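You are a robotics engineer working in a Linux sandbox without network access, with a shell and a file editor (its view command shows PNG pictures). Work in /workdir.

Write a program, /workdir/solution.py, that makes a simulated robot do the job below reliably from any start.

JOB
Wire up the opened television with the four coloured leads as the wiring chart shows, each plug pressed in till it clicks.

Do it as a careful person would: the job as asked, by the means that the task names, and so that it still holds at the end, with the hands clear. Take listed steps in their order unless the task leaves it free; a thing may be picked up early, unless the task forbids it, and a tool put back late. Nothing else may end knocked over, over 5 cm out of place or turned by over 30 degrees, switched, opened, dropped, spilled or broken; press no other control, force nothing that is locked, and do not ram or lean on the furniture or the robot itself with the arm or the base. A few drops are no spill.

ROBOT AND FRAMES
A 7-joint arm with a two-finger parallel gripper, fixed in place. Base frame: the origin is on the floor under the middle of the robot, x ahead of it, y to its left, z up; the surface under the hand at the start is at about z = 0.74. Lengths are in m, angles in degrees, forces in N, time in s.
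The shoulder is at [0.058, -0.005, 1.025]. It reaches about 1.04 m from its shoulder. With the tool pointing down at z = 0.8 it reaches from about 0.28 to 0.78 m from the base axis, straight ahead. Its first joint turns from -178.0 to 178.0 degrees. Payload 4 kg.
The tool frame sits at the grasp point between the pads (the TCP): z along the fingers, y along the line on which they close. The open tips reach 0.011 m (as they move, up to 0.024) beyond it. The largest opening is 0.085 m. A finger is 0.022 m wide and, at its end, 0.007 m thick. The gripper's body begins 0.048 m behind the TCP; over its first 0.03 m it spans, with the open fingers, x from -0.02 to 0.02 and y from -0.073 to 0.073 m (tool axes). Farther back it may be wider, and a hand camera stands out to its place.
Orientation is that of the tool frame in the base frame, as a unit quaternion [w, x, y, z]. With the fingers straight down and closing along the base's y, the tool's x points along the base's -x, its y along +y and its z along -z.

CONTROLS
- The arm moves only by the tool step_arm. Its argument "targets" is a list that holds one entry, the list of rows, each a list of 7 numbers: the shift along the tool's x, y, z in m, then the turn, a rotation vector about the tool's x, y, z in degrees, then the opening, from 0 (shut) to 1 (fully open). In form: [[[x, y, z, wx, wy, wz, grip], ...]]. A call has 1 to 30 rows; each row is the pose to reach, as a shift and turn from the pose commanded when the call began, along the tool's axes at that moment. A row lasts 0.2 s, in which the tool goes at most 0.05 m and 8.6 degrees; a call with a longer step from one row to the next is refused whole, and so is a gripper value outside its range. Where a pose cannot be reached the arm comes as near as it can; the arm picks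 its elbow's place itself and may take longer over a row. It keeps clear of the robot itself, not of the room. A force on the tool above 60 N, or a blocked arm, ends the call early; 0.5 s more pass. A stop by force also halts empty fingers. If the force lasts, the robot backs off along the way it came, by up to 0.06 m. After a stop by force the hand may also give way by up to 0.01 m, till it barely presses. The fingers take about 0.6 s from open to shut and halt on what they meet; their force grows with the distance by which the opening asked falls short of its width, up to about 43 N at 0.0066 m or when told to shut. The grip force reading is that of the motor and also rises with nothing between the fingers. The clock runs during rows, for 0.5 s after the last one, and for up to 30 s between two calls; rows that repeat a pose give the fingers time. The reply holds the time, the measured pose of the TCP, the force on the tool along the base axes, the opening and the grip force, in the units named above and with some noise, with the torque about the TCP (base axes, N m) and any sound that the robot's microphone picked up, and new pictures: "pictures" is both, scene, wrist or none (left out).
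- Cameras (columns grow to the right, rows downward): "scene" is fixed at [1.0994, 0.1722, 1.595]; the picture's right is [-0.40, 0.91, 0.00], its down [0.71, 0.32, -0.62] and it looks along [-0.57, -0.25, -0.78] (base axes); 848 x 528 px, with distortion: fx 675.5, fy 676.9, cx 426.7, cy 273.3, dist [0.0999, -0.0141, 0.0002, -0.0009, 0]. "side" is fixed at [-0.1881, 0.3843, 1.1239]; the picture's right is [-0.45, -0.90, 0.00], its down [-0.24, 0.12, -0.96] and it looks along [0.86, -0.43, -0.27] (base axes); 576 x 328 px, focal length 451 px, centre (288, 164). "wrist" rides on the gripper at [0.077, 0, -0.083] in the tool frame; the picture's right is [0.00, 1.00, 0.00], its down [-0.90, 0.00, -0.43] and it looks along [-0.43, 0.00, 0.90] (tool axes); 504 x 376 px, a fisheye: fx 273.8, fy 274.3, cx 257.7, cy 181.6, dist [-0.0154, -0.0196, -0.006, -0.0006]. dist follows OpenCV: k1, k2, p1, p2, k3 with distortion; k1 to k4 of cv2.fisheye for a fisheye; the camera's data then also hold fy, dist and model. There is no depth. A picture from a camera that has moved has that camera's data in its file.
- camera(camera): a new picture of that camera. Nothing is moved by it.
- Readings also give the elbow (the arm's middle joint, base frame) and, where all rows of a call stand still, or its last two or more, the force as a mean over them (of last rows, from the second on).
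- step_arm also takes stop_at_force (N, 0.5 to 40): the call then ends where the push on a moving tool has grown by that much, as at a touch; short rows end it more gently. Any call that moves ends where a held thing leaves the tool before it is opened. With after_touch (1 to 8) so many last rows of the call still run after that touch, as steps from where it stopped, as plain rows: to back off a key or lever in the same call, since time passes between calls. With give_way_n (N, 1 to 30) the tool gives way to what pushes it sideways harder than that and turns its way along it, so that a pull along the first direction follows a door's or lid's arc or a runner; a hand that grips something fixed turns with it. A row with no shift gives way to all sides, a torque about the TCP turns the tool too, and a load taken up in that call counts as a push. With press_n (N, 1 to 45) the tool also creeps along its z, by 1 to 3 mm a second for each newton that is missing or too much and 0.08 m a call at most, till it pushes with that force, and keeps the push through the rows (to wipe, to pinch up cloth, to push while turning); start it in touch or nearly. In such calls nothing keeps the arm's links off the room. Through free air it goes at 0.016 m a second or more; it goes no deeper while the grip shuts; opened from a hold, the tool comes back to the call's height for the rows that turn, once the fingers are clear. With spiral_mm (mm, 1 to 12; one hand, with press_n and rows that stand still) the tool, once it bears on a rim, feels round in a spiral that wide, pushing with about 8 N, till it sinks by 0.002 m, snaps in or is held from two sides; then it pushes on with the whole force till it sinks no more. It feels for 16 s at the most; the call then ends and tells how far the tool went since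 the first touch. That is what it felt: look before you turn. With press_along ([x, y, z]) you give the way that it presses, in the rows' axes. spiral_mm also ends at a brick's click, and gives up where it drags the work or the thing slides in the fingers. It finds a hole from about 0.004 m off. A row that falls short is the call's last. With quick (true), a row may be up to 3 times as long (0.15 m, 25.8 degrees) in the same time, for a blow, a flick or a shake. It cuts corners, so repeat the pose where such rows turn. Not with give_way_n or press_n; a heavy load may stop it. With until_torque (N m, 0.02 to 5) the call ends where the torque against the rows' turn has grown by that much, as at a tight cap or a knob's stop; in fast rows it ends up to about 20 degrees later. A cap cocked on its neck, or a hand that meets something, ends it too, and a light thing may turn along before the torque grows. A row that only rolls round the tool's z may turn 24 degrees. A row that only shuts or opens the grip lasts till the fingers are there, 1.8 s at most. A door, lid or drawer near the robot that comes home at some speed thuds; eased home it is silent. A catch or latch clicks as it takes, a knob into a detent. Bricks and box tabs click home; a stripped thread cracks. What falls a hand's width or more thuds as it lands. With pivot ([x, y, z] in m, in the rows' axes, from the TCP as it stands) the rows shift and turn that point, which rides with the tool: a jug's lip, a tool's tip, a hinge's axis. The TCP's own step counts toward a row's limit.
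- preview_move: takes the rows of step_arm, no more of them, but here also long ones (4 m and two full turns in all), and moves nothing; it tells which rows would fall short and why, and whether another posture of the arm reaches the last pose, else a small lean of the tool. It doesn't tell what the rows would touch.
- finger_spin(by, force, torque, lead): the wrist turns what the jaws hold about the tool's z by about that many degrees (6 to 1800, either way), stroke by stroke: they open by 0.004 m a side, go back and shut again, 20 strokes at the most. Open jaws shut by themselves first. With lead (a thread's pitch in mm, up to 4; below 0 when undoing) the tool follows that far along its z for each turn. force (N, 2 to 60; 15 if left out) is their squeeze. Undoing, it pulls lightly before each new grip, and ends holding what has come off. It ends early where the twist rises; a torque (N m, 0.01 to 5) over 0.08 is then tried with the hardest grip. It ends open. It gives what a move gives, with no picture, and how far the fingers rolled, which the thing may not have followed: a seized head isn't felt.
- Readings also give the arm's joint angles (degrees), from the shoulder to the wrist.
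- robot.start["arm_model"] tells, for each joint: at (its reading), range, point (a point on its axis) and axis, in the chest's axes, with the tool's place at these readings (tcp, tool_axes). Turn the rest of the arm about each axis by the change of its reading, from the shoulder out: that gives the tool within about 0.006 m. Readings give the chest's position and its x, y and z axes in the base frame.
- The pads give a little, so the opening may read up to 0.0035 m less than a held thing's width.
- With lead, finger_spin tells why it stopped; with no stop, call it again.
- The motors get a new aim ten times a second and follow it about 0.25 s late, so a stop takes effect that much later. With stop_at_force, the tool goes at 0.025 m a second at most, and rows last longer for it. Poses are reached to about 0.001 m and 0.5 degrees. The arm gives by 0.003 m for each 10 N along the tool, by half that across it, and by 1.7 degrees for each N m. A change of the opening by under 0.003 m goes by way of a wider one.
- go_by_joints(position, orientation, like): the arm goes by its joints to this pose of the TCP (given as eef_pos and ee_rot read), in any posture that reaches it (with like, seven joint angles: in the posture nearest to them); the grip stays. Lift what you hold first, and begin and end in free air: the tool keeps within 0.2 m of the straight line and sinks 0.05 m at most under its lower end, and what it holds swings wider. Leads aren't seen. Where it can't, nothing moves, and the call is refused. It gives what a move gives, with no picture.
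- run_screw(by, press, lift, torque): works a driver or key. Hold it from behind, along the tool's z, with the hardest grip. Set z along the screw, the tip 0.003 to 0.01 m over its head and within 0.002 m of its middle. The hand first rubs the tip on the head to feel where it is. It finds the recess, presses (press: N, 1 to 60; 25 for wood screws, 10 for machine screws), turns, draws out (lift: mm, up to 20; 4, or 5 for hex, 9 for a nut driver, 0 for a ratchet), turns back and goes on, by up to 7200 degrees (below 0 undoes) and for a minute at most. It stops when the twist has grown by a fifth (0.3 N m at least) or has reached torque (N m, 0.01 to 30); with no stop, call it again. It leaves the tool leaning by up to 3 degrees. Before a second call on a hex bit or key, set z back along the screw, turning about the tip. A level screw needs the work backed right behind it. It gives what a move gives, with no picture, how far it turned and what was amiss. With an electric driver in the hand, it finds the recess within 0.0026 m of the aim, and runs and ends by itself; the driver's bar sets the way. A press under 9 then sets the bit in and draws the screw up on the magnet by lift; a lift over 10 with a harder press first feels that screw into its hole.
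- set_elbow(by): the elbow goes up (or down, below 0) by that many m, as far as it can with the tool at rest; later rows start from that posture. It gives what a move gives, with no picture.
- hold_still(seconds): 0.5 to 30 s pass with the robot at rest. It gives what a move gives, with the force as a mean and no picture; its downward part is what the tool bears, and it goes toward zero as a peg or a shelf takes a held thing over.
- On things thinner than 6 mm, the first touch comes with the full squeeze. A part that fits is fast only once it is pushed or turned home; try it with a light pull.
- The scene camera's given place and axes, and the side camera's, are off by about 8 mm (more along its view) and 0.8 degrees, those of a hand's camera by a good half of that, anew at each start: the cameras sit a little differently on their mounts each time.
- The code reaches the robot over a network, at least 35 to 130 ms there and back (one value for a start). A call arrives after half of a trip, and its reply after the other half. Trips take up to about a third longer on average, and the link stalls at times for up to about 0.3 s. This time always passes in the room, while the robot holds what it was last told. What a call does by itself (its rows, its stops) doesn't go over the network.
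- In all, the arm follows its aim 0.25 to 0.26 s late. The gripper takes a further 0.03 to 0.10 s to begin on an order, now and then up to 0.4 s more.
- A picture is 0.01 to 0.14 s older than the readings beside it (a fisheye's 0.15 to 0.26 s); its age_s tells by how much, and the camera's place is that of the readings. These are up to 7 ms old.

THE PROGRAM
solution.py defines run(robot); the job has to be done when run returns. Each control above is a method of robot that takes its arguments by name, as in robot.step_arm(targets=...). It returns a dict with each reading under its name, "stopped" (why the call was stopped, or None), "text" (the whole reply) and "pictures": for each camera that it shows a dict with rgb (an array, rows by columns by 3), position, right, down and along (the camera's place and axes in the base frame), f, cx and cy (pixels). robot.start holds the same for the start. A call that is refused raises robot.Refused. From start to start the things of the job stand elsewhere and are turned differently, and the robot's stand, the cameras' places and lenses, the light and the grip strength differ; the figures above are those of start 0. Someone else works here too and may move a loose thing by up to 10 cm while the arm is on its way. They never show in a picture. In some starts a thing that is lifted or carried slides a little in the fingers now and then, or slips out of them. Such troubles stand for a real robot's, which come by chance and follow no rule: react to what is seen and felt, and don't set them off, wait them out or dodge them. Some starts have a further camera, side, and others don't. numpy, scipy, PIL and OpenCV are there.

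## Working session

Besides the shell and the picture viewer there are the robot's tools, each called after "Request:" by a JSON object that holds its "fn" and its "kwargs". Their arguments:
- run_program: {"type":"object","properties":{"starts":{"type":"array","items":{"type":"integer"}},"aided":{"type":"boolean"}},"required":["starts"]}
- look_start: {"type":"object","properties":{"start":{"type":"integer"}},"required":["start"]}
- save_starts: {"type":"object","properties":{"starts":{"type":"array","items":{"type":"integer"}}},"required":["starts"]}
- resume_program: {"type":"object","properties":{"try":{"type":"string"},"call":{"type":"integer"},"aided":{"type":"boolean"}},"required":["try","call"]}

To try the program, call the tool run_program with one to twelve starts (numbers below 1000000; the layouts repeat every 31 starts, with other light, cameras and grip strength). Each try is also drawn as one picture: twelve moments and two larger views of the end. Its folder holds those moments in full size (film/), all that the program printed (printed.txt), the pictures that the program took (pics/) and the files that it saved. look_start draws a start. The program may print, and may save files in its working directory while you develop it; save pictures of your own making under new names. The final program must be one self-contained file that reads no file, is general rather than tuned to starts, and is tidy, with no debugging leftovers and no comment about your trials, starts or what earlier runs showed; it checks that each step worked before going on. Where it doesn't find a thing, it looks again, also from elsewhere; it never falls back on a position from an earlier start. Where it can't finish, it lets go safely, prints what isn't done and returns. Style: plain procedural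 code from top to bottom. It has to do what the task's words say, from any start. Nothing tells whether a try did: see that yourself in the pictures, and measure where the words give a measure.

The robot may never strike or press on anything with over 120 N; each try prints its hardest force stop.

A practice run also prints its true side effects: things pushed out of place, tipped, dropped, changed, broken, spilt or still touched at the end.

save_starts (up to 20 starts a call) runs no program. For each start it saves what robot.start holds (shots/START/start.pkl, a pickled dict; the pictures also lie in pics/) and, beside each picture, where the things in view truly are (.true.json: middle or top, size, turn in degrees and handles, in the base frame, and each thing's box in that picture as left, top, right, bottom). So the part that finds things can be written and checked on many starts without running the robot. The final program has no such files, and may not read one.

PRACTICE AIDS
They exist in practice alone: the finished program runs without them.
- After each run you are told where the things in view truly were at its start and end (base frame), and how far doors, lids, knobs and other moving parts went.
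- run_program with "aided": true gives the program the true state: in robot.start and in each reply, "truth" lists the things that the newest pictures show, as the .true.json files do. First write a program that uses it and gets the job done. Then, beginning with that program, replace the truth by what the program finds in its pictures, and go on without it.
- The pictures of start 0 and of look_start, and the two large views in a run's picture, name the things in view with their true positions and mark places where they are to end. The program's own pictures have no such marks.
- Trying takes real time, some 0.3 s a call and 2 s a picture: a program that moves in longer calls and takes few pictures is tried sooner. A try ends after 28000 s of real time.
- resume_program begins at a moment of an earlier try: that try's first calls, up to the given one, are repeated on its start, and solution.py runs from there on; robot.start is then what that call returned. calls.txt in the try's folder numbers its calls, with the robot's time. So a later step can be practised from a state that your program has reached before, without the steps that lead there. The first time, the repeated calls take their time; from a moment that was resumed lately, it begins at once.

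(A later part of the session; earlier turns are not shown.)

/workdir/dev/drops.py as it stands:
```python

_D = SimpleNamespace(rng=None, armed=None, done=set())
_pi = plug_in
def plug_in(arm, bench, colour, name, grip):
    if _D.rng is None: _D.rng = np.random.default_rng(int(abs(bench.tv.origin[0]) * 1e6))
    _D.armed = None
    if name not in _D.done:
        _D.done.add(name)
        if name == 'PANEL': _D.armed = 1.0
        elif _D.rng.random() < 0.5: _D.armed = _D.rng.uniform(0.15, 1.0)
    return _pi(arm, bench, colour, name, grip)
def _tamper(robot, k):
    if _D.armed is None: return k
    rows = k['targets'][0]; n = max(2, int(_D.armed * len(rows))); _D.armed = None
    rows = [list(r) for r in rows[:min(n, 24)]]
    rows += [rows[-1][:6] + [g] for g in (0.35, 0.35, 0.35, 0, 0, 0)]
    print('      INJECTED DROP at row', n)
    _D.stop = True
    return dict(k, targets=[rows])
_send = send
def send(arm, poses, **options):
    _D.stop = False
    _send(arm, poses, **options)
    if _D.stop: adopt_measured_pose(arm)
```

```bash
cd /workdir && wc -l src/*.py dev/wrap.py dev/drops.py && cat src/a_head.py src/b_geom.py src/c_tv.py
```

```text
   56 src/a_head.py
  124 src/b_geom.py
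  109 src/c_tv.py
   69 src/d_colour.py
  157 src/e_plug.py
  128 src/f_move.py
  142 src/g_look.py
  304 src/h_work.py
   69 dev/wrap.py
   24 dev/drops.py
 1182 total
"""Wire up the opened television as its chart shows.

The program finds the set, calibrates the hand camera on the sockets, reads the
chart, and then takes the plugs one by one from their rail and presses them home.
"""
import re
from types import SimpleNamespace

import cv2
import numpy as np
from scipy.optimize import least_squares, linear_sum_assignment
from scipy.spatial.transform import Rotation

TABLE_Z = 0.74
UP = np.array([0.0, 0.0, 1.0])

# The set, in its own frame: x along it, y to its back, z from the sockets' tops.
SOCKET_HEIGHT = 0.041
SOCKETS = {
    "LIGHT": (-0.185, 0.020), "LED": (-0.125, -0.085),
    "12V OUT": (-0.050, -0.085), "12V IN": (0.050, -0.085),
    "AUDIO": (0.125, -0.085), "SPEAKER": (0.182, 0.020),
    "VIDEO": (0.070, -0.015), "PANEL": (-0.010, 0.040),
}
SLOT = (0.0135, 0.0062)
BOARD_LEVEL = -0.012
SET_LOOK = [  # left, right, front, back, colour
    (-0.205, 0.205, -0.120, 0.120, (135, 137, 142)),
    (-0.150, -0.022, -0.110, 0.009, (175, 140, 75)),
    (0.024, 0.152, -0.110, 0.009, (40, 100, 55)),
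    (-0.059, 0.041, 0.017, 0.082, (40, 65, 120)),
    (-0.043, -0.020, 0.082, 0.115, (190, 115, 45)),
    (0.005, 0.028, 0.082, 0.115, (190, 115, 45)),
    (0.107, 0.195, 0.052, 0.088, (40, 40, 40)),
    (0.108, 0.134, -0.030, -0.009, (30, 30, 30)),
] + [(x - 0.011, x + 0.011, y - 0.009, y + 0.009, (170, 168, 158)) for x, y in SOCKETS.values()]

# A plug, in its own frame: origin in the middle of its head, the lead leaves along -y.
HEAD = np.array([0.018, 0.012, 0.015])
BLADE = np.array([0.011, 0.003, 0.010])  # width and thickness at its tip, length
BEVEL = 0.0008
LEAD_LEVEL = -0.0015
TIP_LEVEL = -HEAD[2] / 2 - BLADE[2]
CLEAR_SCORE = 0.73  # of a fit that leaves no doubt

# The hand.
CAMERA_PLACE = np.array([0.077, 0.0, -0.083])
FULL_OPENING = 0.085
FINGER_ROOM = 0.011  # by which the open fingers are wider than a plug
TIP_REACH = 0.0235  # of the nearly shut fingers beyond the TCP
ARM_GIVE = 0.0004  # m for each N along the tool

# Heights over the sockets' tops.
SEAT_LEVEL = 0.009  # of the head of a plug that is home
TRAVEL_HEIGHT = 0.07  # of the TCP with an empty hand
CARRY_HEIGHT = 0.045  # of a carried plug's head


# ---------------------------------------------------------------- geometry

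def about_z(yaw):
    return Rotation.from_euler("z", yaw, degrees=True).as_matrix()


def yaw_of(vector):
    return float(np.degrees(np.arctan2(vector[1], vector[0])))


def wrap(angle):
    return (angle + 180.0) % 360.0 - 180.0


def angle_between(first, second):
    return float(np.degrees(Rotation.from_matrix(first.T @ second).magnitude()))


def hand_down(yaw):
    """Fingers down, closing along a frame's x, with the camera on that frame's +y side."""
    return about_z(yaw) @ np.array([[0.0, 1.0, 0.0], [1.0, 0.0, 0.0], [0.0, 0.0, -1.0]])


def leaned(tool, angle):
    """The tool turned about its closing line; above 0 the camera's side rises."""
    return tool @ Rotation.from_euler("y", angle, degrees=True).as_matrix()


def level_part(vector):
    flat = vector * (1, 1, 0)
    return flat / np.linalg.norm(flat)


def at_height(place, z):
    return np.array([place[0], place[1], z])


def on_set(tv, x, y, z=0.0):
    return tv.origin + about_z(tv.yaw) @ np.array([x, y, z])


def project(pic, points):
    """Pixels of points in the base frame."""
    x, y, z = np.moveaxis((np.asarray(points) - pic.place) @ pic.axes, -1, 0)
    d = pic.dist
    if pic.fisheye:
        r = np.hypot(x, y) + 1e-12
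        t = np.minimum(np.arctan2(r, z), 1.35)
        t2 = t * t
        k = t * (1 + t2 * (d[0] + t2 * (d[1] + t2 * (d[2] + t2 * d[3])))) / r
        u, v = x * k, y * k
    else:
        z = np.maximum(z, 1e-3)
        u, v = np.clip(x / z, -1.2, 1.2), np.clip(y / z, -1.2, 1.2)
        r2 = u * u + v * v
        k = 1 + r2 * (d[0] + r2 * (d[1] + r2 * d[4]))
        u, v = (u * k + 2 * d[2] * u * v + d[3] * (r2 + 2 * u * u),
                v * k + 2 * d[3] * u * v + d[2] * (r2 + 2 * v * v))
    return np.stack([pic.fx * u + pic.cx, pic.fy * v + pic.cy], -1)


def make_picture(data):
    return SimpleNamespace(
        rgb=np.asarray(data["rgb"], np.float32), place=np.array(data["position"], float),
        axes=np.column_stack([data["right"], data["down"], data["along"]]),
        fx=data["f"], fy=data.get("fy", data["f"]), cx=data["cx"], cy=data["cy"],
        dist=data.get("dist", np.zeros(5)), fisheye=data.get("model") == "fisheye", tcp=None)


def make_hand_picture(reply, mount):
    pic = make_picture(reply["pictures"]["wrist"])
    pic.tcp, pic.tool = measured_pose(reply)
    pic.given_axes, pic.opening = pic.axes, reply["gripper_width"]
    return remount(pic, mount)


def remount(pic, mount):
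    """The hand picture with the camera's mounting error (shift, rotation vector) taken out."""
    new = SimpleNamespace(**vars(pic))
    new.place = pic.tcp + pic.tool @ (CAMERA_PLACE + mount[:3])
    new.axes = pic.given_axes @ Rotation.from_rotvec(mount[3:]).as_matrix()
    return new


def measured_pose(reply):
    w, x, y, z = reply["ee_rot"]
    return np.array(reply["eef_pos"], float), Rotation.from_quat([x, y, z, w]).as_matrix()


def in_view(pic, points):
    """Which points the picture shows: inside its frame and not behind the fingers."""
    u, v = np.moveaxis(project(pic, points), -1, 0)
    rows, cols = pic.rgb.shape[:2]
    seen = (u > 1) & (u < cols - 2) & (v > 1) & (v < rows - 2)
    if pic.fisheye:
        seen &= np.hypot(u - pic.cx, v - pic.cy) < 0.97 * pic.fx
    if pic.tcp is not None:
        eye = (pic.place - pic.tcp) @ pic.tool
        ray = (np.asarray(points) - pic.place) @ pic.tool
        reach = (0.013 - eye[0]) / np.minimum(ray[..., 0], -1e-6)
        side, depth = np.abs(eye[1] + reach * ray[..., 1]), eye[2] + reach * ray[..., 2]
        tips = 0.027 - 0.012 * (pic.opening / FULL_OPENING) ** 2
        outer = pic.opening / 2 + 0.016 + np.maximum(tips - depth, 0)
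        between = (1.4 * side < pic.opening / 2 - 0.002) & (depth > -0.022)
        seen &= ~((reach < 1) & (depth < tips) & (side < outer)) | between
    return seen


def grid(centre, axes, size, step):
    """Points of a plane patch; columns run along the frame's x and rows along its y."""
    xs, ys = (np.arange(-n, n + 1) * step for n in np.rint(np.array(size) / 2 / step))
    return centre + xs[None, :, None] * axes[:, 0] + ys[:, None, None] * axes[:, 1]


def sample(image, pixels):
    flat = pixels.reshape(len(pixels), -1, 2).astype(np.float32)
    values = cv2.remap(image, flat[..., 0], flat[..., 1], cv2.INTER_LINEAR, borderMode=cv2.BORDER_REPLICATE)
    return values.reshape(pixels.shape[:-1] + image.shape[2:])


def colours_at(pic, points):
    return sample(pic.rgb, project(pic, points))


# ---------------------------------------------------------------- finding the set

def tone(rgb):
    """Brightness and two colour ratios as logarithms, so that the light only shifts them."""
    r, g, b = np.moveaxis(np.log(np.asarray(rgb, np.float32) + 12), -1, 0)
    return np.stack([0.2 * (r + g + b), r - g, b - g], -1).astype(np.float32)


def paint(look, yaw, step):
    """A pattern of rectangles turned by yaw: its tones and where it is defined."""
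    span = 2 * np.hypot(look[0][1], look[0][3])
    x, y, _ = np.moveaxis(grid(np.zeros(3), about_z(-yaw), (span, span), step), -1, 0)
    tones, mask = np.zeros(x.shape + (3,), np.float32), None
    for left, right, front, back, colour in look:
        cover = (np.clip(np.minimum(x - left, right - x) / step + 0.5, 0, 1)
                 * np.clip(np.minimum(y - front, back - y) / step + 0.5, 0, 1))[..., None]
        if mask is None:
            mask, cover = (cover[..., 0] > 0.5).astype(np.float32), 1
        tones += cover * (tone(colour) - tones)
    return tones, mask


def match_look(pic, look, centre, axes, reach, yaws, step, least_seen=0.3):
    """Where on a plane a pattern fits the picture best: correlation, place and turn."""
    span = 2 * np.hypot(look[0][1], look[0][3])
    points = grid(centre, axes, (span + 2 * reach,) * 2, step)
    seen = in_view(pic, points).astype(np.float32)
    image = tone(colours_at(pic, points)) * seen[..., None]
    planes = [np.ascontiguousarray(image[..., k]) for k in range(3)]
    power = (image * image).sum(-1)

    def slide(a, b):
        return cv2.matchTemplate(a, np.ascontiguousarray(b), cv2.TM_CCORR)

    best = (-1.0, centre, 0.0)
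    for yaw in yaws:
        tones, mask = paint(look, yaw, step)
        tones = (tones - tones[mask > 0].mean(0)) * mask[..., None]
        count = np.maximum(slide(seen, mask), 1)
        cross, var_image, var_look = 0, slide(power, mask), slide(seen, (tones * tones).sum(-1))
        for k in range(3):
            sum_image, sum_look = slide(planes[k], mask), slide(seen, tones[..., k])
            cross = cross + slide(planes[k], tones[..., k]) - sum_image * sum_look / count
            var_image -= sum_image ** 2 / count
            var_look -= sum_look ** 2 / count
        floor = 0.002 * count
        score = cross / np.sqrt(np.maximum(var_image, floor) * np.maximum(var_look, floor))
        share = count / mask.sum()
        score *= np.where(share < least_seen, 0, np.minimum(share, 1) ** 0.15)
        row, col = np.unravel_index(score.argmax(), score.shape)
        if score[row, col] > best[0]:
            half = mask.shape[0] // 2
            best = (float(score[row, col]), points[row + half, col + half], yaw)
    return best


def match_set(pic, near=None):
    """The set's pose from the colours of its boards, anywhere in reach or round an earlier pose."""
    level = TABLE_Z + SOCKET_HEIGHT + BOARD_LEVEL if near is None else near.origin[2] + BOARD_LEVEL
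    if near is None:
        _, place, yaw = match_look(pic, SET_LOOK, level * UP, np.eye(3), 0.95, np.arange(0, 360, 9), 0.01, 0.6)
    else:
        _, place, yaw = match_look(pic, SET_LOOK, near.origin + BOARD_LEVEL * UP, np.eye(3), 0.15,
                                   near.yaw + np.arange(-36, 37, 4), 0.005)
    score, place, yaw = match_look(pic, SET_LOOK, place, np.eye(3), 0.02, yaw + np.arange(-6, 7), 0.002)
    return SimpleNamespace(origin=place - BOARD_LEVEL * UP, yaw=wrap(yaw), score=score)


def find_slot(pic, guess, yaw, reach):
    """The middle of the dark slot in a socket's white top near a guess, or None."""
    step, axes, size = 0.0004, about_z(yaw), np.array([0.0192, 0.0136])
    corners = guess + np.array([[x, y, 0] for x in (-0.01, 0.01) for y in (-0.007, 0.007)]) @ axes.T
    if not in_view(pic, corners).all():
        return None
    x, y, _ = np.moveaxis(np.abs(grid(np.zeros(3), np.eye(3), size, step)), -1, 0)
    slot = np.clip((SLOT[0] / 2 - x) / step + 0.5, 0, 1) * np.clip((SLOT[1] / 2 - y) / step + 0.5, 0, 1)
    blur = 0.7 * np.linalg.norm(guess - pic.place) / pic.fx / step
    template = cv2.GaussianBlur((1 - slot).astype(np.float32), (0, 0), blur)
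    image = colours_at(pic, grid(guess, axes, size + 2 * reach, step)).min(-1)
    score = cv2.matchTemplate(image, template, cv2.TM_CCOEFF_NORMED)
    row, col = np.unravel_index(score.argmax(), score.shape)
    if score[row, col] < 0.85 or not (0 < row < score.shape[0] - 1 and 0 < col < score.shape[1] - 1):
        return None
    shift = [index + (a - c) / (2 * (a - 2 * b + c) - 1e-9) - (count - 1) / 2 for index, count, (a, b, c) in
             ((col, score.shape[1], score[row, col - 1:col + 2]), (row, score.shape[0], score[row - 1:row + 2, col]))]
    return guess + axes[:, :2] @ shift * step


def find_slots(pic, tv, reach):
    """The pixels of all open slots that a picture shows."""
    found = {name: find_slot(pic, on_set(tv, *place), tv.yaw, reach) for name, place in SOCKETS.items()}
    return {name: project(pic, point) for name, point in found.items() if point is not None}


def calibrate(views, tv):
    """Fit the camera's mounting error and the set's pose to the slots in several pictures."""
    def misfit(x):
        pose = SimpleNamespace(origin=x[6:9], yaw=np.degrees(x[9]))
        errors = [project(remount(pic, x[:6]), [on_set(pose, *SOCKETS[name]) for name in slots])
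                  - list(slots.values()) for pic, slots in views]
        priors = [x[:3] / 0.03, x[3:6] / 0.05, [(x[8] - TABLE_Z - SOCKET_HEIGHT) / 0.005]]
        return np.concatenate([e.ravel() for e in errors] + priors)

    fit = least_squares(misfit, np.r_[np.zeros(6), tv.origin, np.radians(tv.yaw)],
                        loss="soft_l1", f_scale=0.5, x_scale=0.001)
    pose = SimpleNamespace(origin=fit.x[6:9], yaw=float(np.degrees(fit.x[9])))
    return fit.x[:6], pose, float(np.percentile(np.abs(fit.fun), 85))
```

```bash
cd /workdir && cat src/d_colour.py src/e_plug.py
```

```text
# ---------------------------------------------------------------- colours and the chart

HUES = {"red": (359, 13), "orange": (25, 11), "yellow": (51, 12), "blue": (220, 22)}  # middle, half width


def colourness(rgb, white, colour):
    """From 0 to 1: how purely pixels show a lead's colour in light of the given white."""
    balanced = (rgb * (white.mean() / white)).astype(np.float32)
    hue, _, value = np.moveaxis(cv2.cvtColor(balanced, cv2.COLOR_RGB2HSV), -1, 0)
    middle, half = HUES[colour]
    window = np.clip(2.0 - 1.5 * np.abs(wrap(hue - middle)) / half, 0, 1)
    return (window * (value - balanced.min(-1)) / (value + 12)).astype(np.float32)


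def white_of_sockets(pic, tv):
    """The colour of the light, from the rims of the sockets."""
    rim = [on_set(tv, x + dx, y + dy) for x, y in SOCKETS.values() for dx in (-0.004, 0.004) for dy in (-0.006, 0.006)]
    colours = colours_at(pic, np.array(rim)[in_view(pic, rim)])
    shares = colours / colours.sum(-1, keepdims=True)
    return np.median(shares, 0) / np.array([1.0, 0.99, 0.93])


def opened(image, width, height):
    return cv2.morphologyEx(image, cv2.MORPH_OPEN, np.ones((int(height) | 1, int(width) | 1), np.uint8))


def strongest_blobs(image, count, radius):
    """(height, row, column) of the highest separate peaks."""
    image, peaks = cv2.GaussianBlur(image, (0, 0), radius / 6), []
    for _ in range(count):
        row, col = np.unravel_index(image.argmax(), image.shape)
        peaks.append((float(image[row, col]), row, col))
        cv2.circle(image, (int(col), int(row)), int(radius), 0, -1)
    return peaks


def read_chart(pic, tv):
    """For each colour the two sockets that the chart joins, or None if it can't be read."""
    step = 0.0015
    axes = about_z(tv.yaw) @ Rotation.from_euler("x", 62, degrees=True).as_matrix()
    points = grid(on_set(tv, 0, 0.27, 0.09), axes, (1.0, 0.6), step)
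    rgb, seen = colours_at(pic, points), in_view(pic, points)
    if seen.mean() < 0.05:
        return None
    darkest = rgb.min(-1) * seen
    paper = np.percentile(darkest[seen], 90)
    white = np.median(rgb[darkest >= paper], 0)
    on_paper = cv2.blur((darkest > 0.5 * paper).astype(np.float32), (31, 31)) > 0.5
    marks, colours = [], []
    for colour in HUES:
        squares = colourness(rgb, white, colour) * seen
        squares = (opened(squares, 7, 7) - opened(squares, 21, 21)) * on_paper
        for height, row, col in strongest_blobs(squares, 2, 20):
            if height < 0.15:
                return None
            marks.append((col, row))
            colours.append(colour)

    # The chart is a plan of the set: its marks have to fall on the sockets.
    marks, plan = np.array(marks, float), np.array(list(SOCKETS.values()))
    scaled = (marks - marks.mean(0)) / marks.std(0) * plan.std(0) + plan.mean(0)
    _, order = linear_sum_assignment(((scaled[:, None] - plan) ** 2).sum(-1))
    warp, _ = cv2.findHomography(marks, plan[order])
    if warp is None or np.abs(cv2.perspectiveTransform(marks[None], warp)[0] - plan[order]).max() > 0.008:
        return None
    names = list(SOCKETS)
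    return {colour: [names[k] for k, c in zip(order, colours) if c == colour] for colour in HUES}


# ---------------------------------------------------------------- finding plugs

def head_outline():
    """Sample points of the head's edges and faces, with the faces' outward normals."""
    axes, along = np.eye(3), np.linspace(-0.75, 0.75, 6)
    edges, sides, faces, normals = [], [], [], []
    for k in range(3):
        a, b = axes[k - 1], axes[k - 2]
        for sign in (-1, 1):
            faces.append([sign * axes[k] + u * a + v * b for u in along[::2] + 0.15 for v in along[::2] + 0.15])
            normals.append(sign * axes[k])
            for other in (-1, 1):
                edges.append([sign * a + other * b + u * axes[k] for u in along])
                sides.append([sign * a, other * b])
    return np.array(edges) * HEAD / 2, np.array(sides), np.array(faces) * HEAD / 2, np.array(normals)


def head_scores(pic, layers, places, turns):
    """For each pose of a plug: how well it explains a picture's edges, its colour, and the lead leaving it."""
    edges, sides, faces, normals = head_outline()
    eye = np.einsum("nji,nj->ni", turns, pic.place - places)

    def facing(normal):
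        return (eye @ normal.T - np.abs(normal) @ HEAD / 2) / np.linalg.norm(eye, axis=1)[:, None]

    def pixels(points):
        return project(pic, places[:, None, None] + points @ turns.transpose(0, 2, 1)[:, None])

    first, second = facing(sides[:, 0]), facing(sides[:, 1])
    line = pixels(edges)
    run_of = line[:, :, -1] - line[:, :, 0]
    length = np.linalg.norm(run_of, axis=-1) + 1e-9
    across = run_of[..., ::-1] * (1, -1) / length[..., None]
    outward = (across * (line.mean(2) - project(pic, places)[:, None])).sum(-1, keepdims=True)
    across = (across * np.sign(outward))[:, :, None]
    jump = (sample(layers, line - 0.7 * across) - sample(layers, line + 0.7 * across)).mean(2)
    shown = np.maximum(first, second) > 0
    rim = length * shown * (np.minimum(first, second) < 0.1)
    weight = np.where(rim > 0, rim, 0.5 * length * shown)
    contrast = (np.sqrt(np.linalg.norm(jump[..., :3], axis=-1)) * weight).sum(1) / weight.sum(1)

    area = np.maximum(facing(normals), 0)
    inside = (sample(layers, pixels(faces))[..., 3].mean(2) * area).sum(1) / area.sum(1)
    outside = (sample(layers, line + 2.5 * across)[..., 3].mean(2) * rim).sum(1) / rim.sum(1)
    stub = np.array([[[x, y, LEAD_LEVEL] for y in (-0.011, -0.014, -0.017)] for x in (-0.006, 0, 0.006)])
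    left, middle, right = sample(layers, pixels(stub))[..., 3].mean(2).T
    return contrast, inside - outside, middle - (left + right) / 2


def picture_layers(pic, white, colour):
    """Log colours for the edges and, as a fourth layer, the lead's colour, which counts less where it is dark."""
    unclipped = pic.rgb.copy()  # glare clips the red first, which turns orange toward yellow
    unclipped[..., 0][pic.rgb[..., 0] > 250] *= 1.15
    value = pic.rgb.max(-1) + 12
    vivid = np.maximum(colourness(pic.rgb, white, colour), colourness(unclipped, white, colour))
    vivid *= value / (0.25 * value + 0.75 * np.percentile(value, 85))
    return cv2.GaussianBlur(np.dstack([np.log(pic.rgb + 12), vivid]), (0, 0), 0.6)


def fit_plug(pics, white, colour, place, turn, spread, count=1500):
    """A plug's pose near a guess; spread is the search width along (m) and about (degrees) its own axes."""
    layers = [picture_layers(pic, white, colour) for pic in pics]
    random, spread = np.random.default_rng(0), np.array(spread, float)
    trials = random.uniform(-1, 1, (count, 6)) * spread
    reach = np.minimum(spread, (0.008, 0.008, 0.008, 35, 35, 35))
    for narrowing in 0.3 * 0.68 ** np.arange(9):
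        places = place + trials[:, :3] @ turn.T
        turns = turn @ Rotation.from_euler("xyz", trials[:, 3:], degrees=True).as_matrix()
        terms = np.mean([head_scores(p, l, places, turns) for p, l in zip(pics, layers)], 0)
        scores = (1.0, 0.6, 0.2) @ terms
        best = np.argsort(-scores)[:12]
        nearby = trials[best].repeat(20, 0) + random.normal(size=(240, 6)) * reach * narrowing
        trials = np.clip(np.vstack([trials[best], nearby]), -spread, spread)
    k = best[0]
    return SimpleNamespace(place=places[k], turn=turns[k], score=scores[k], colour=terms[1, k], lead=terms[2, k])


def plug_spots(pics, white, colour, centre, axes, size):
    """Places in a region where the pictures agree on a patch of the colour as large as a plug's head."""
    layers = [picture_layers(pic, white, colour)[..., 3].copy() for pic in pics]
    stack, heights = [], centre[2] + np.arange(-0.028, 0.025, 0.004)
    for height in heights:
        points = grid(np.r_[centre[:2], height], axes, size, 0.002)
        seen = np.array([in_view(pic, points) for pic in pics])
        values = np.array([sample(layer, project(pic, points)) for pic, layer in zip(pics, layers)])
        agreed = (np.where(seen, values, 1).min(0) * (seen.sum(0) >= 2)).astype(np.float32) ** 2
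        stack.append(cv2.blur(opened(agreed, 3, 3) - opened(agreed, 15, 15), (7, 7)))
    stack = np.array(stack)
    return [np.r_[points[row, col, :2], heights[stack[:, row, col].argmax()]]
            for value, row, col in strongest_blobs(stack.max(0), 8, 10) if value > 0.02]


def showing(pics, place):
    """The pictures that show all of a plug's head at a place."""
    corners = place + 0.011 * np.array([[x, y, z] for x in (-1, 1) for y in (-1, 1) for z in (-0.7, 0.7)])
    return [pic for pic in pics if in_view(pic, corners).all()]


def is_plug(fit):
    """Whether a fit stands out in its colour, if only palely, and has a lead."""
    return fit.colour > 0.08 and fit.lead > 0.15


def find_plugs(pics, white, colour, centre, axes, size):
    """The plugs of a colour that stand in a region, the clearest first."""
    fits = [fit_plug(showing(pics, spot), white, colour, spot, axes, (0.004, 0.004, 0.008, 25, 25, 180), 4000)
            for spot in plug_spots(pics, white, colour, centre, axes, size) if len(showing(pics, spot)) >= 2]
    plugs = []
    for fit in sorted(fits, key=lambda fit: -fit.score):
        in_line = any(np.linalg.norm(project(pic, fit.place) - project(pic, clearer.place)) < 12
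                      for clearer in plugs for pic in showing(pics, fit.place))
        if is_plug(fit) and not in_line:
            plugs.append(fit)
    return plugs


def fit_held_plug(pic, white, colour, place, turn, closing):
    """A held plug's slide and tilt between the pads, from the edges that run from pad to pad.

    closing is the plug's own axis between the pads. The result is in the plug's expected frame.
    """
    across = np.cross(UP, closing) * np.sign(np.cross(UP, closing) @ turn.T @ pic.tool[:, 0])
    half, top = np.abs(across) @ HEAD / 2, HEAD[2] / 2
    corners = np.array([[np.abs(across) @ BLADE / 2, TIP_LEVEL], [half - BEVEL, top], [half, top - BEVEL],
                        [half, BEVEL - top], [BEVEL - half, top], [-half, top - BEVEL], [-half, BEVEL - top]])

    # The picture's rows through the plug, boiled down to one profile.
    middle = project(pic, place)[0]
    width = 0.35 * (np.abs(closing) @ HEAD) * pic.fx / np.linalg.norm(place - pic.place)
    rows = np.arange(0, pic.rgb.shape[0] - 1, 0.25)
    pixels = np.stack(np.meshgrid(middle + np.linspace(-width, width, 15), rows), -1)
    profile = np.median(sample(picture_layers(pic, white, colour), pixels), 1)
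    change = np.roll(profile, -4, 0) - np.roll(profile, 4, 0)
    edges, total = np.sqrt(np.linalg.norm(change[:, :3], axis=1)), np.cumsum(profile[:, 3]) / 4

    def mean_colour(start, end):
        return (np.interp(end, rows, total) - np.interp(start, rows, total)) / (end - start)

    slides = np.arange(-0.008, 0.0081, 0.0004)
    side, rise, tilt = (a.reshape(-1, 1) for a in np.meshgrid(slides, slides, np.radians(np.arange(-36, 37, 1.5))))
    sides = side + np.cos(tilt) * corners[:, 0] - np.sin(tilt) * corners[:, 1]
    rises = rise + np.sin(tilt) * corners[:, 0] + np.cos(tilt) * corners[:, 1]
    row = project(pic, place + (sides[..., None] * across + rises[..., None] * UP) @ turn.T)[..., 1].T
    tip, ridge, near, far = row[0], row[1], row[1:].min(0), row[1:].max(0)
    outline = np.interp(near, rows, change[:, 3]) - np.interp(far, rows, change[:, 3])
    filling = mean_colour(near, far) - (mean_colour(near - 5, near) + mean_colour(far, far + 5)) / 2
    inner = (np.where(ridge > near + 4, np.minimum(np.interp(ridge, rows, edges), 0.5), 0.25)
             + 0.5 * np.where(tip < near - 2, np.minimum(np.interp(tip, rows, edges), 0.4), 0.25))
    oddness = np.hypot(np.hypot(side, rise) / 0.003, tilt / 0.25)[:, 0]
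    best = np.argmax(1.5 * outline + 2 * filling + inner - 0.1 * oddness)

    # One picture doesn't tell a slide along the line of sight; that part is left to the touch.
    shift, sight = side[best] * across + rise[best] * UP, turn.T @ (place - pic.place)
    return SimpleNamespace(shift=shift - sight * (shift @ sight) / (sight @ sight), colour=filling[best],
                           turn=Rotation.from_rotvec(tilt[best] * np.cross(across, UP)).as_matrix())
```

```bash
cd /workdir && cat src/f_move.py src/g_look.py
```

```text
# ---------------------------------------------------------------- moving the arm

def make_arm(robot):
    """The arm's record: place and tool are the commanded pose, at and turned the measured one."""
    start, model = robot.start, robot.start["arm_model"]
    joints = np.array(model["point"])
    arm = SimpleNamespace(
        robot=robot, opening=FULL_OPENING, mount=np.zeros(6), sounds=[],
        shoulder=start["chest position"] + joints[1] @ start["chest axes"],
        span=np.linalg.norm(joints[3] - joints[1]) + np.linalg.norm(joints[5] - joints[3]),
        hand_length=np.linalg.norm(joints[5] - model["tcp"]))
    take_reply(arm, start)
    adopt_measured_pose(arm)
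    return arm


def take_reply(arm, reply):
    arm.reply = reply
    arm.at, arm.turned = measured_pose(reply)
    for line in reply["text"].splitlines():
        if line.startswith("heard"):
            arm.sounds += re.findall("snap|click|pop", line)


def adopt_measured_pose(arm):
    arm.place, arm.tool = arm.at, arm.turned


def reaches(arm, place, tool):
    """Whether the wrist can be where a pose needs it, with the last joint well within its range."""
    wrist = place - arm.hand_length * tool[:, 2] - arm.shoulder
    roll = wrap(yaw_of(tool[:, 0]) - yaw_of(wrist))
    return 0.34 * arm.span < np.linalg.norm(wrist) < arm.span - 0.005 and abs(roll) < 150


def within_reach(arm, place, tool):
    """The nearest place at the same height that the arm reaches with some ease."""
    wrist = place - arm.hand_length * tool[:, 2] - arm.shoulder
    radius = np.hypot(wrist[0], wrist[1])
    widest = np.sqrt((arm.span - 0.02) ** 2 - wrist[2] ** 2)
    return place + level_part(wrist) * (np.clip(radius, 0.36 * arm.span, widest) - radius)


def path_rows(start, waypoints, stride):
    """Poses along straight legs, at most a stride apart, easing in and out."""
    poses, (p0, r0) = [], start
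    for p1, r1 in waypoints:
        turn = Rotation.from_matrix(r0.T @ r1).as_rotvec()
        even = max(np.linalg.norm(p1 - p0) / stride, np.degrees(np.linalg.norm(turn)) / 8.0)
        count = int(max(1, np.ceil(1.25 * even)))
        for k in range(1, count + 1):
            s = k / count - 0.25 * np.sin(2 * np.pi * k / count) / (2 * np.pi)
            poses.append((p0 + s * (p1 - p0), r0 @ Rotation.from_rotvec(s * turn).as_matrix()))
        p0, r0 = p1, r1
    return poses


def send(arm, poses, **options):
    rows = [[*(arm.tool.T @ (place - arm.place)).tolist(),
             *Rotation.from_matrix(arm.tool.T @ tool).as_rotvec(degrees=True).tolist(),
             arm.opening / FULL_OPENING] for place, tool in poses]
    take_reply(arm, arm.robot.step_arm(targets=[rows], **options))
    arm.place, arm.tool = poses[-1]
    if arm.reply["stopped"]:
        adopt_measured_pose(arm)


def stay(arm, rows=1, **options):
    send(arm, [(arm.place, arm.tool)] * rows, **options)


def follow(arm, waypoints, stride=0.04, hold=0, **options):
    """Go through (place, orientation) waypoints; tells whether the arm got to the last one."""
    poses = path_rows((arm.place, arm.tool), waypoints, stride)
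    poses += poses[-1:] * hold
    for first in range(0, len(poses), 30):
        send(arm, poses[first:first + 30], **(options if first + 30 >= len(poses) else {}))
        if arm.reply["stopped"]:
            return False
    astray = np.linalg.norm(arm.at - arm.place) > 0.0025 or angle_between(arm.turned, arm.tool) > 1.5
    if astray and np.linalg.norm(arm.reply["wrist_force"]) < 3:
        adopt_measured_pose(arm)
    return True


def move(arm, place, tool=None, **options):
    return follow(arm, [(place, arm.tool if tool is None else tool)], **options)


def settle(arm, place, tool):
    """Take out what is left of the error at a pose in free air."""
    for _ in range(2):
        if np.linalg.norm(arm.at - place) > 0.0008:
            adopt_measured_pose(arm)
            move(arm, place, tool, hold=1)


def set_opening(arm, opening):
    arm.opening = opening
    stay(arm, 2)


def route(arm, place, tool, height):
    """Waypoints to a pose that go across no lower than a height."""
    ends = [(arm.place, arm.tool), (place, tool)]
    return [(at_height(p, height), r) for p, r in ends if p[2] < height - 0.002] + [(place, tool)]


def look(arm, waypoints, stride=0.04):
    """Go through waypoints, come to rest and take a picture with the hand camera."""
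    if not follow(arm, waypoints, stride, hold=2, pictures="wrist"):
        stay(arm, 2, pictures="wrist")
    return make_hand_picture(arm.reply, arm.mount)


def go_by_joints(arm, place, tool):
    """Go to a pose with the elbow up; tells whether the arm could."""
    x, y, z, w = Rotation.from_matrix(tool).as_quat()
    heading = yaw_of(place - arm.shoulder)
    like = [heading, 25, 0, 80, 0, 75, wrap(yaw_of(tool[:, 0]) - heading)]
    try:
        take_reply(arm, arm.robot.go_by_joints(position=place.tolist(), orientation=[w, x, y, z], like=like))
    except arm.robot.Refused:
        return False
    adopt_measured_pose(arm)
    return not arm.reply["stopped"]


# ---------------------------------------------------------------- getting to know the bench

def fixed_pictures(arm):
    """New pictures from the fixed cameras that this robot has."""
    names = [name for name in ("scene", "side") if name in arm.robot.start["pictures"]]
    return [make_picture(arm.robot.camera(camera=name)["pictures"][name]) for name in names]


def find_set(arm):
    """The set's rough pose from the fixed cameras, or from the hand's while it swings aside; or None."""
    pics = fixed_pictures(arm)
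    for swing in (35, -70, 35, None):
        for pic in pics:
            tv = match_set(pic)
            if tv.score > 0.5:
                return tv
        if swing:
            place = within_reach(arm, at_height(about_z(swing) @ arm.place, 1.15), about_z(swing) @ arm.tool)
            pics = [look(arm, route(arm, place, about_z(swing) @ arm.tool, 1.15))] + fixed_pictures(arm)
    return None


def outward_turn(arm, place, yaw):
    """The quarter turn from a frame's yaw that puts the hand's camera on the side away from the robot."""
    return -90 * np.sign((place - arm.shoulder) @ about_z(yaw)[:, 0])


def find_wiring(arm, tv):
    """Read the chart behind the set, from several places if need be; or None."""
    for x, y, z, lean in ((0, 0.04, 0.21, 45), (0.08, 0, 0.2, 50), (-0.08, 0, 0.2, 50), (0, -0.06, 0.16, 58)):
        tool = leaned(hand_down(tv.yaw + 180), -lean)
        wiring = read_chart(look(arm, [(within_reach(arm, on_set(tv, x, y, z), tool), tool)]), tv)
        if wiring:
            return wiring
    return next(filter(None, (read_chart(pic, tv) for pic in fixed_pictures(arm))), None)


def study_bench(arm):
    """Find the set, read the chart and calibrate the hand's camera on the sockets; or None."""
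    move(arm, within_reach(arm, at_height(arm.place, max(arm.place[2], 1.05)), arm.tool))
    tv = find_set(arm)
    if tv is None:
        return None
    facing_chart = hand_down(tv.yaw + 180)
    if not go_by_joints(arm, within_reach(arm, on_set(tv, 0, -0.04, 0.27), facing_chart), facing_chart):
        return None
    wiring = find_wiring(arm, tv)
    sideways = leaned(hand_down(tv.yaw + outward_turn(arm, tv.origin, tv.yaw)), 25)
    views = []
    for over, tool in (((0.04, -0.02, 0.17), facing_chart), ((0, -0.04, 0.17), sideways),
                       ((-0.04, -0.02, 0.15), hand_down(tv.yaw))):
        pic = look(arm, [(within_reach(arm, on_set(tv, *over) + 0.07 * tool[:, 2] * (-1, -1, 0), tool), tool)])
        tv = match_set(pic, tv)
        views.append((pic, find_slots(pic, tv, 0.008)))
    counts = [len(slots) for _, slots in views]
    if wiring is None or min(counts) < 2 or sum(counts) < 11:
        return None
    mount, tv, misfit = calibrate(views, tv)
    if misfit > 0.8:
        return None
    arm.mount = mount
    return SimpleNamespace(tv=tv, white=white_of_sockets(remount(pic, mount), tv), wiring=wiring,
                           loose={colour: [] for colour in wiring}, seated=set(), misses=0)


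def look_from(arm, bench, place, tool):
    """A picture from as near to a pose as the arm gets, keeping over everything on the bench."""
    height = bench.tv.origin[2] + TRAVEL_HEIGHT
    place = within_reach(arm, at_height(place, max(place[2], height)), tool)
    return look(arm, route(arm, place, tool, height))


def look_along(arm, bench, y, height):
    """Pictures from four places along the set, beginning at the nearer end."""
    places = [on_set(bench.tv, x, y - CAMERA_PLACE[0], height) for x in (-0.17, -0.06, 0.05, 0.16)]
    if np.linalg.norm(places[0] - arm.place) > np.linalg.norm(places[-1] - arm.place):
        places.reverse()
    return [look_from(arm, bench, place, hand_down(bench.tv.yaw)) for place in places]


def check_set(arm, bench):
    """Look at the whole set and follow it if it has been moved; gives the picture, or None if it is gone."""
    for y, height in ((-0.02, 0.15), (-0.02, 0.15), (-0.06, 0.24), (0.0, 0.2)):
        pic = look_from(arm, bench, on_set(bench.tv, 0, y, height), hand_down(bench.tv.yaw))
        seen = match_set(pic, bench.tv)
        if seen.score < 0.5:
            continue
        if np.linalg.norm(seen.origin - bench.tv.origin) < 0.004 and abs(wrap(seen.yaw - bench.tv.yaw)) < 2:
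            return pic
        bench.tv = seen
    return None


def seat_of(bench, name):
    """Where the middle of a plug's head is when it is home in a socket."""
    return on_set(bench.tv, *SOCKETS[name], SEAT_LEVEL)


def open_sockets(bench, colour):
    return [name for name in bench.wiring[colour] if name not in bench.seated]


def loose_among(bench, colour, fits):
    """The separate plugs among some fits that aren't home; a faint one counts only where there is no other."""
    loose = []
    for fit in sorted(fits, key=lambda fit: -fit.score):
        known = [seat_of(bench, name) for name in bench.seated] + [plug.place for plug in loose]
        if (fit.score > CLEAR_SCORE or not loose) and all(np.linalg.norm(fit.place - k) > 0.014 for k in known):
            loose.append(fit)
    return loose[:len(open_sockets(bench, colour))]


def search_plugs(arm, bench, colours):
    """Look over the rail and then over the set, till the loose plugs of these colours are all clearly seen."""
    fits = {colour: [] for colour in colours}
    for y, height in ((-0.14, 0.13), (0.0, 0.13), (-0.07, 0.1), (-0.23, 0.13), (0.08, 0.13)):
        pics = look_along(arm, bench, y, height)
        for colour in colours:
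            fits[colour] += find_plugs(pics, bench.white, colour, on_set(bench.tv, 0, y - 0.06),
                                       about_z(bench.tv.yaw), (0.84, 0.26))
            bench.loose[colour] = loose_among(bench, colour, fits[colour])
        colours = [colour for colour in colours
                   if sum(plug.score > CLEAR_SCORE for plug in bench.loose[colour]) < len(open_sockets(bench, colour))]
        if not colours:
            return


def own_side(bench, colour, name):
    """The direction along the set in which a socket lies from the one at its lead's other end."""
    leftmost = name == min(bench.wiring[colour], key=lambda other: SOCKETS[other][0])
    return about_z(bench.tv.yaw)[:, 0] * (-1 if leftmost else 1)


def take_loose_plug(arm, bench, colour, name):
    """Strike the plug for a socket off the list: of two, the one that keeps the lead uncrossed; or None."""
    if not bench.loose[colour]:
        search_plugs(arm, bench, [colour])
    loose = bench.loose[colour]
    loose.sort(key=lambda plug: plug.place @ own_side(bench, colour, name))
    return loose.pop() if loose else None
```

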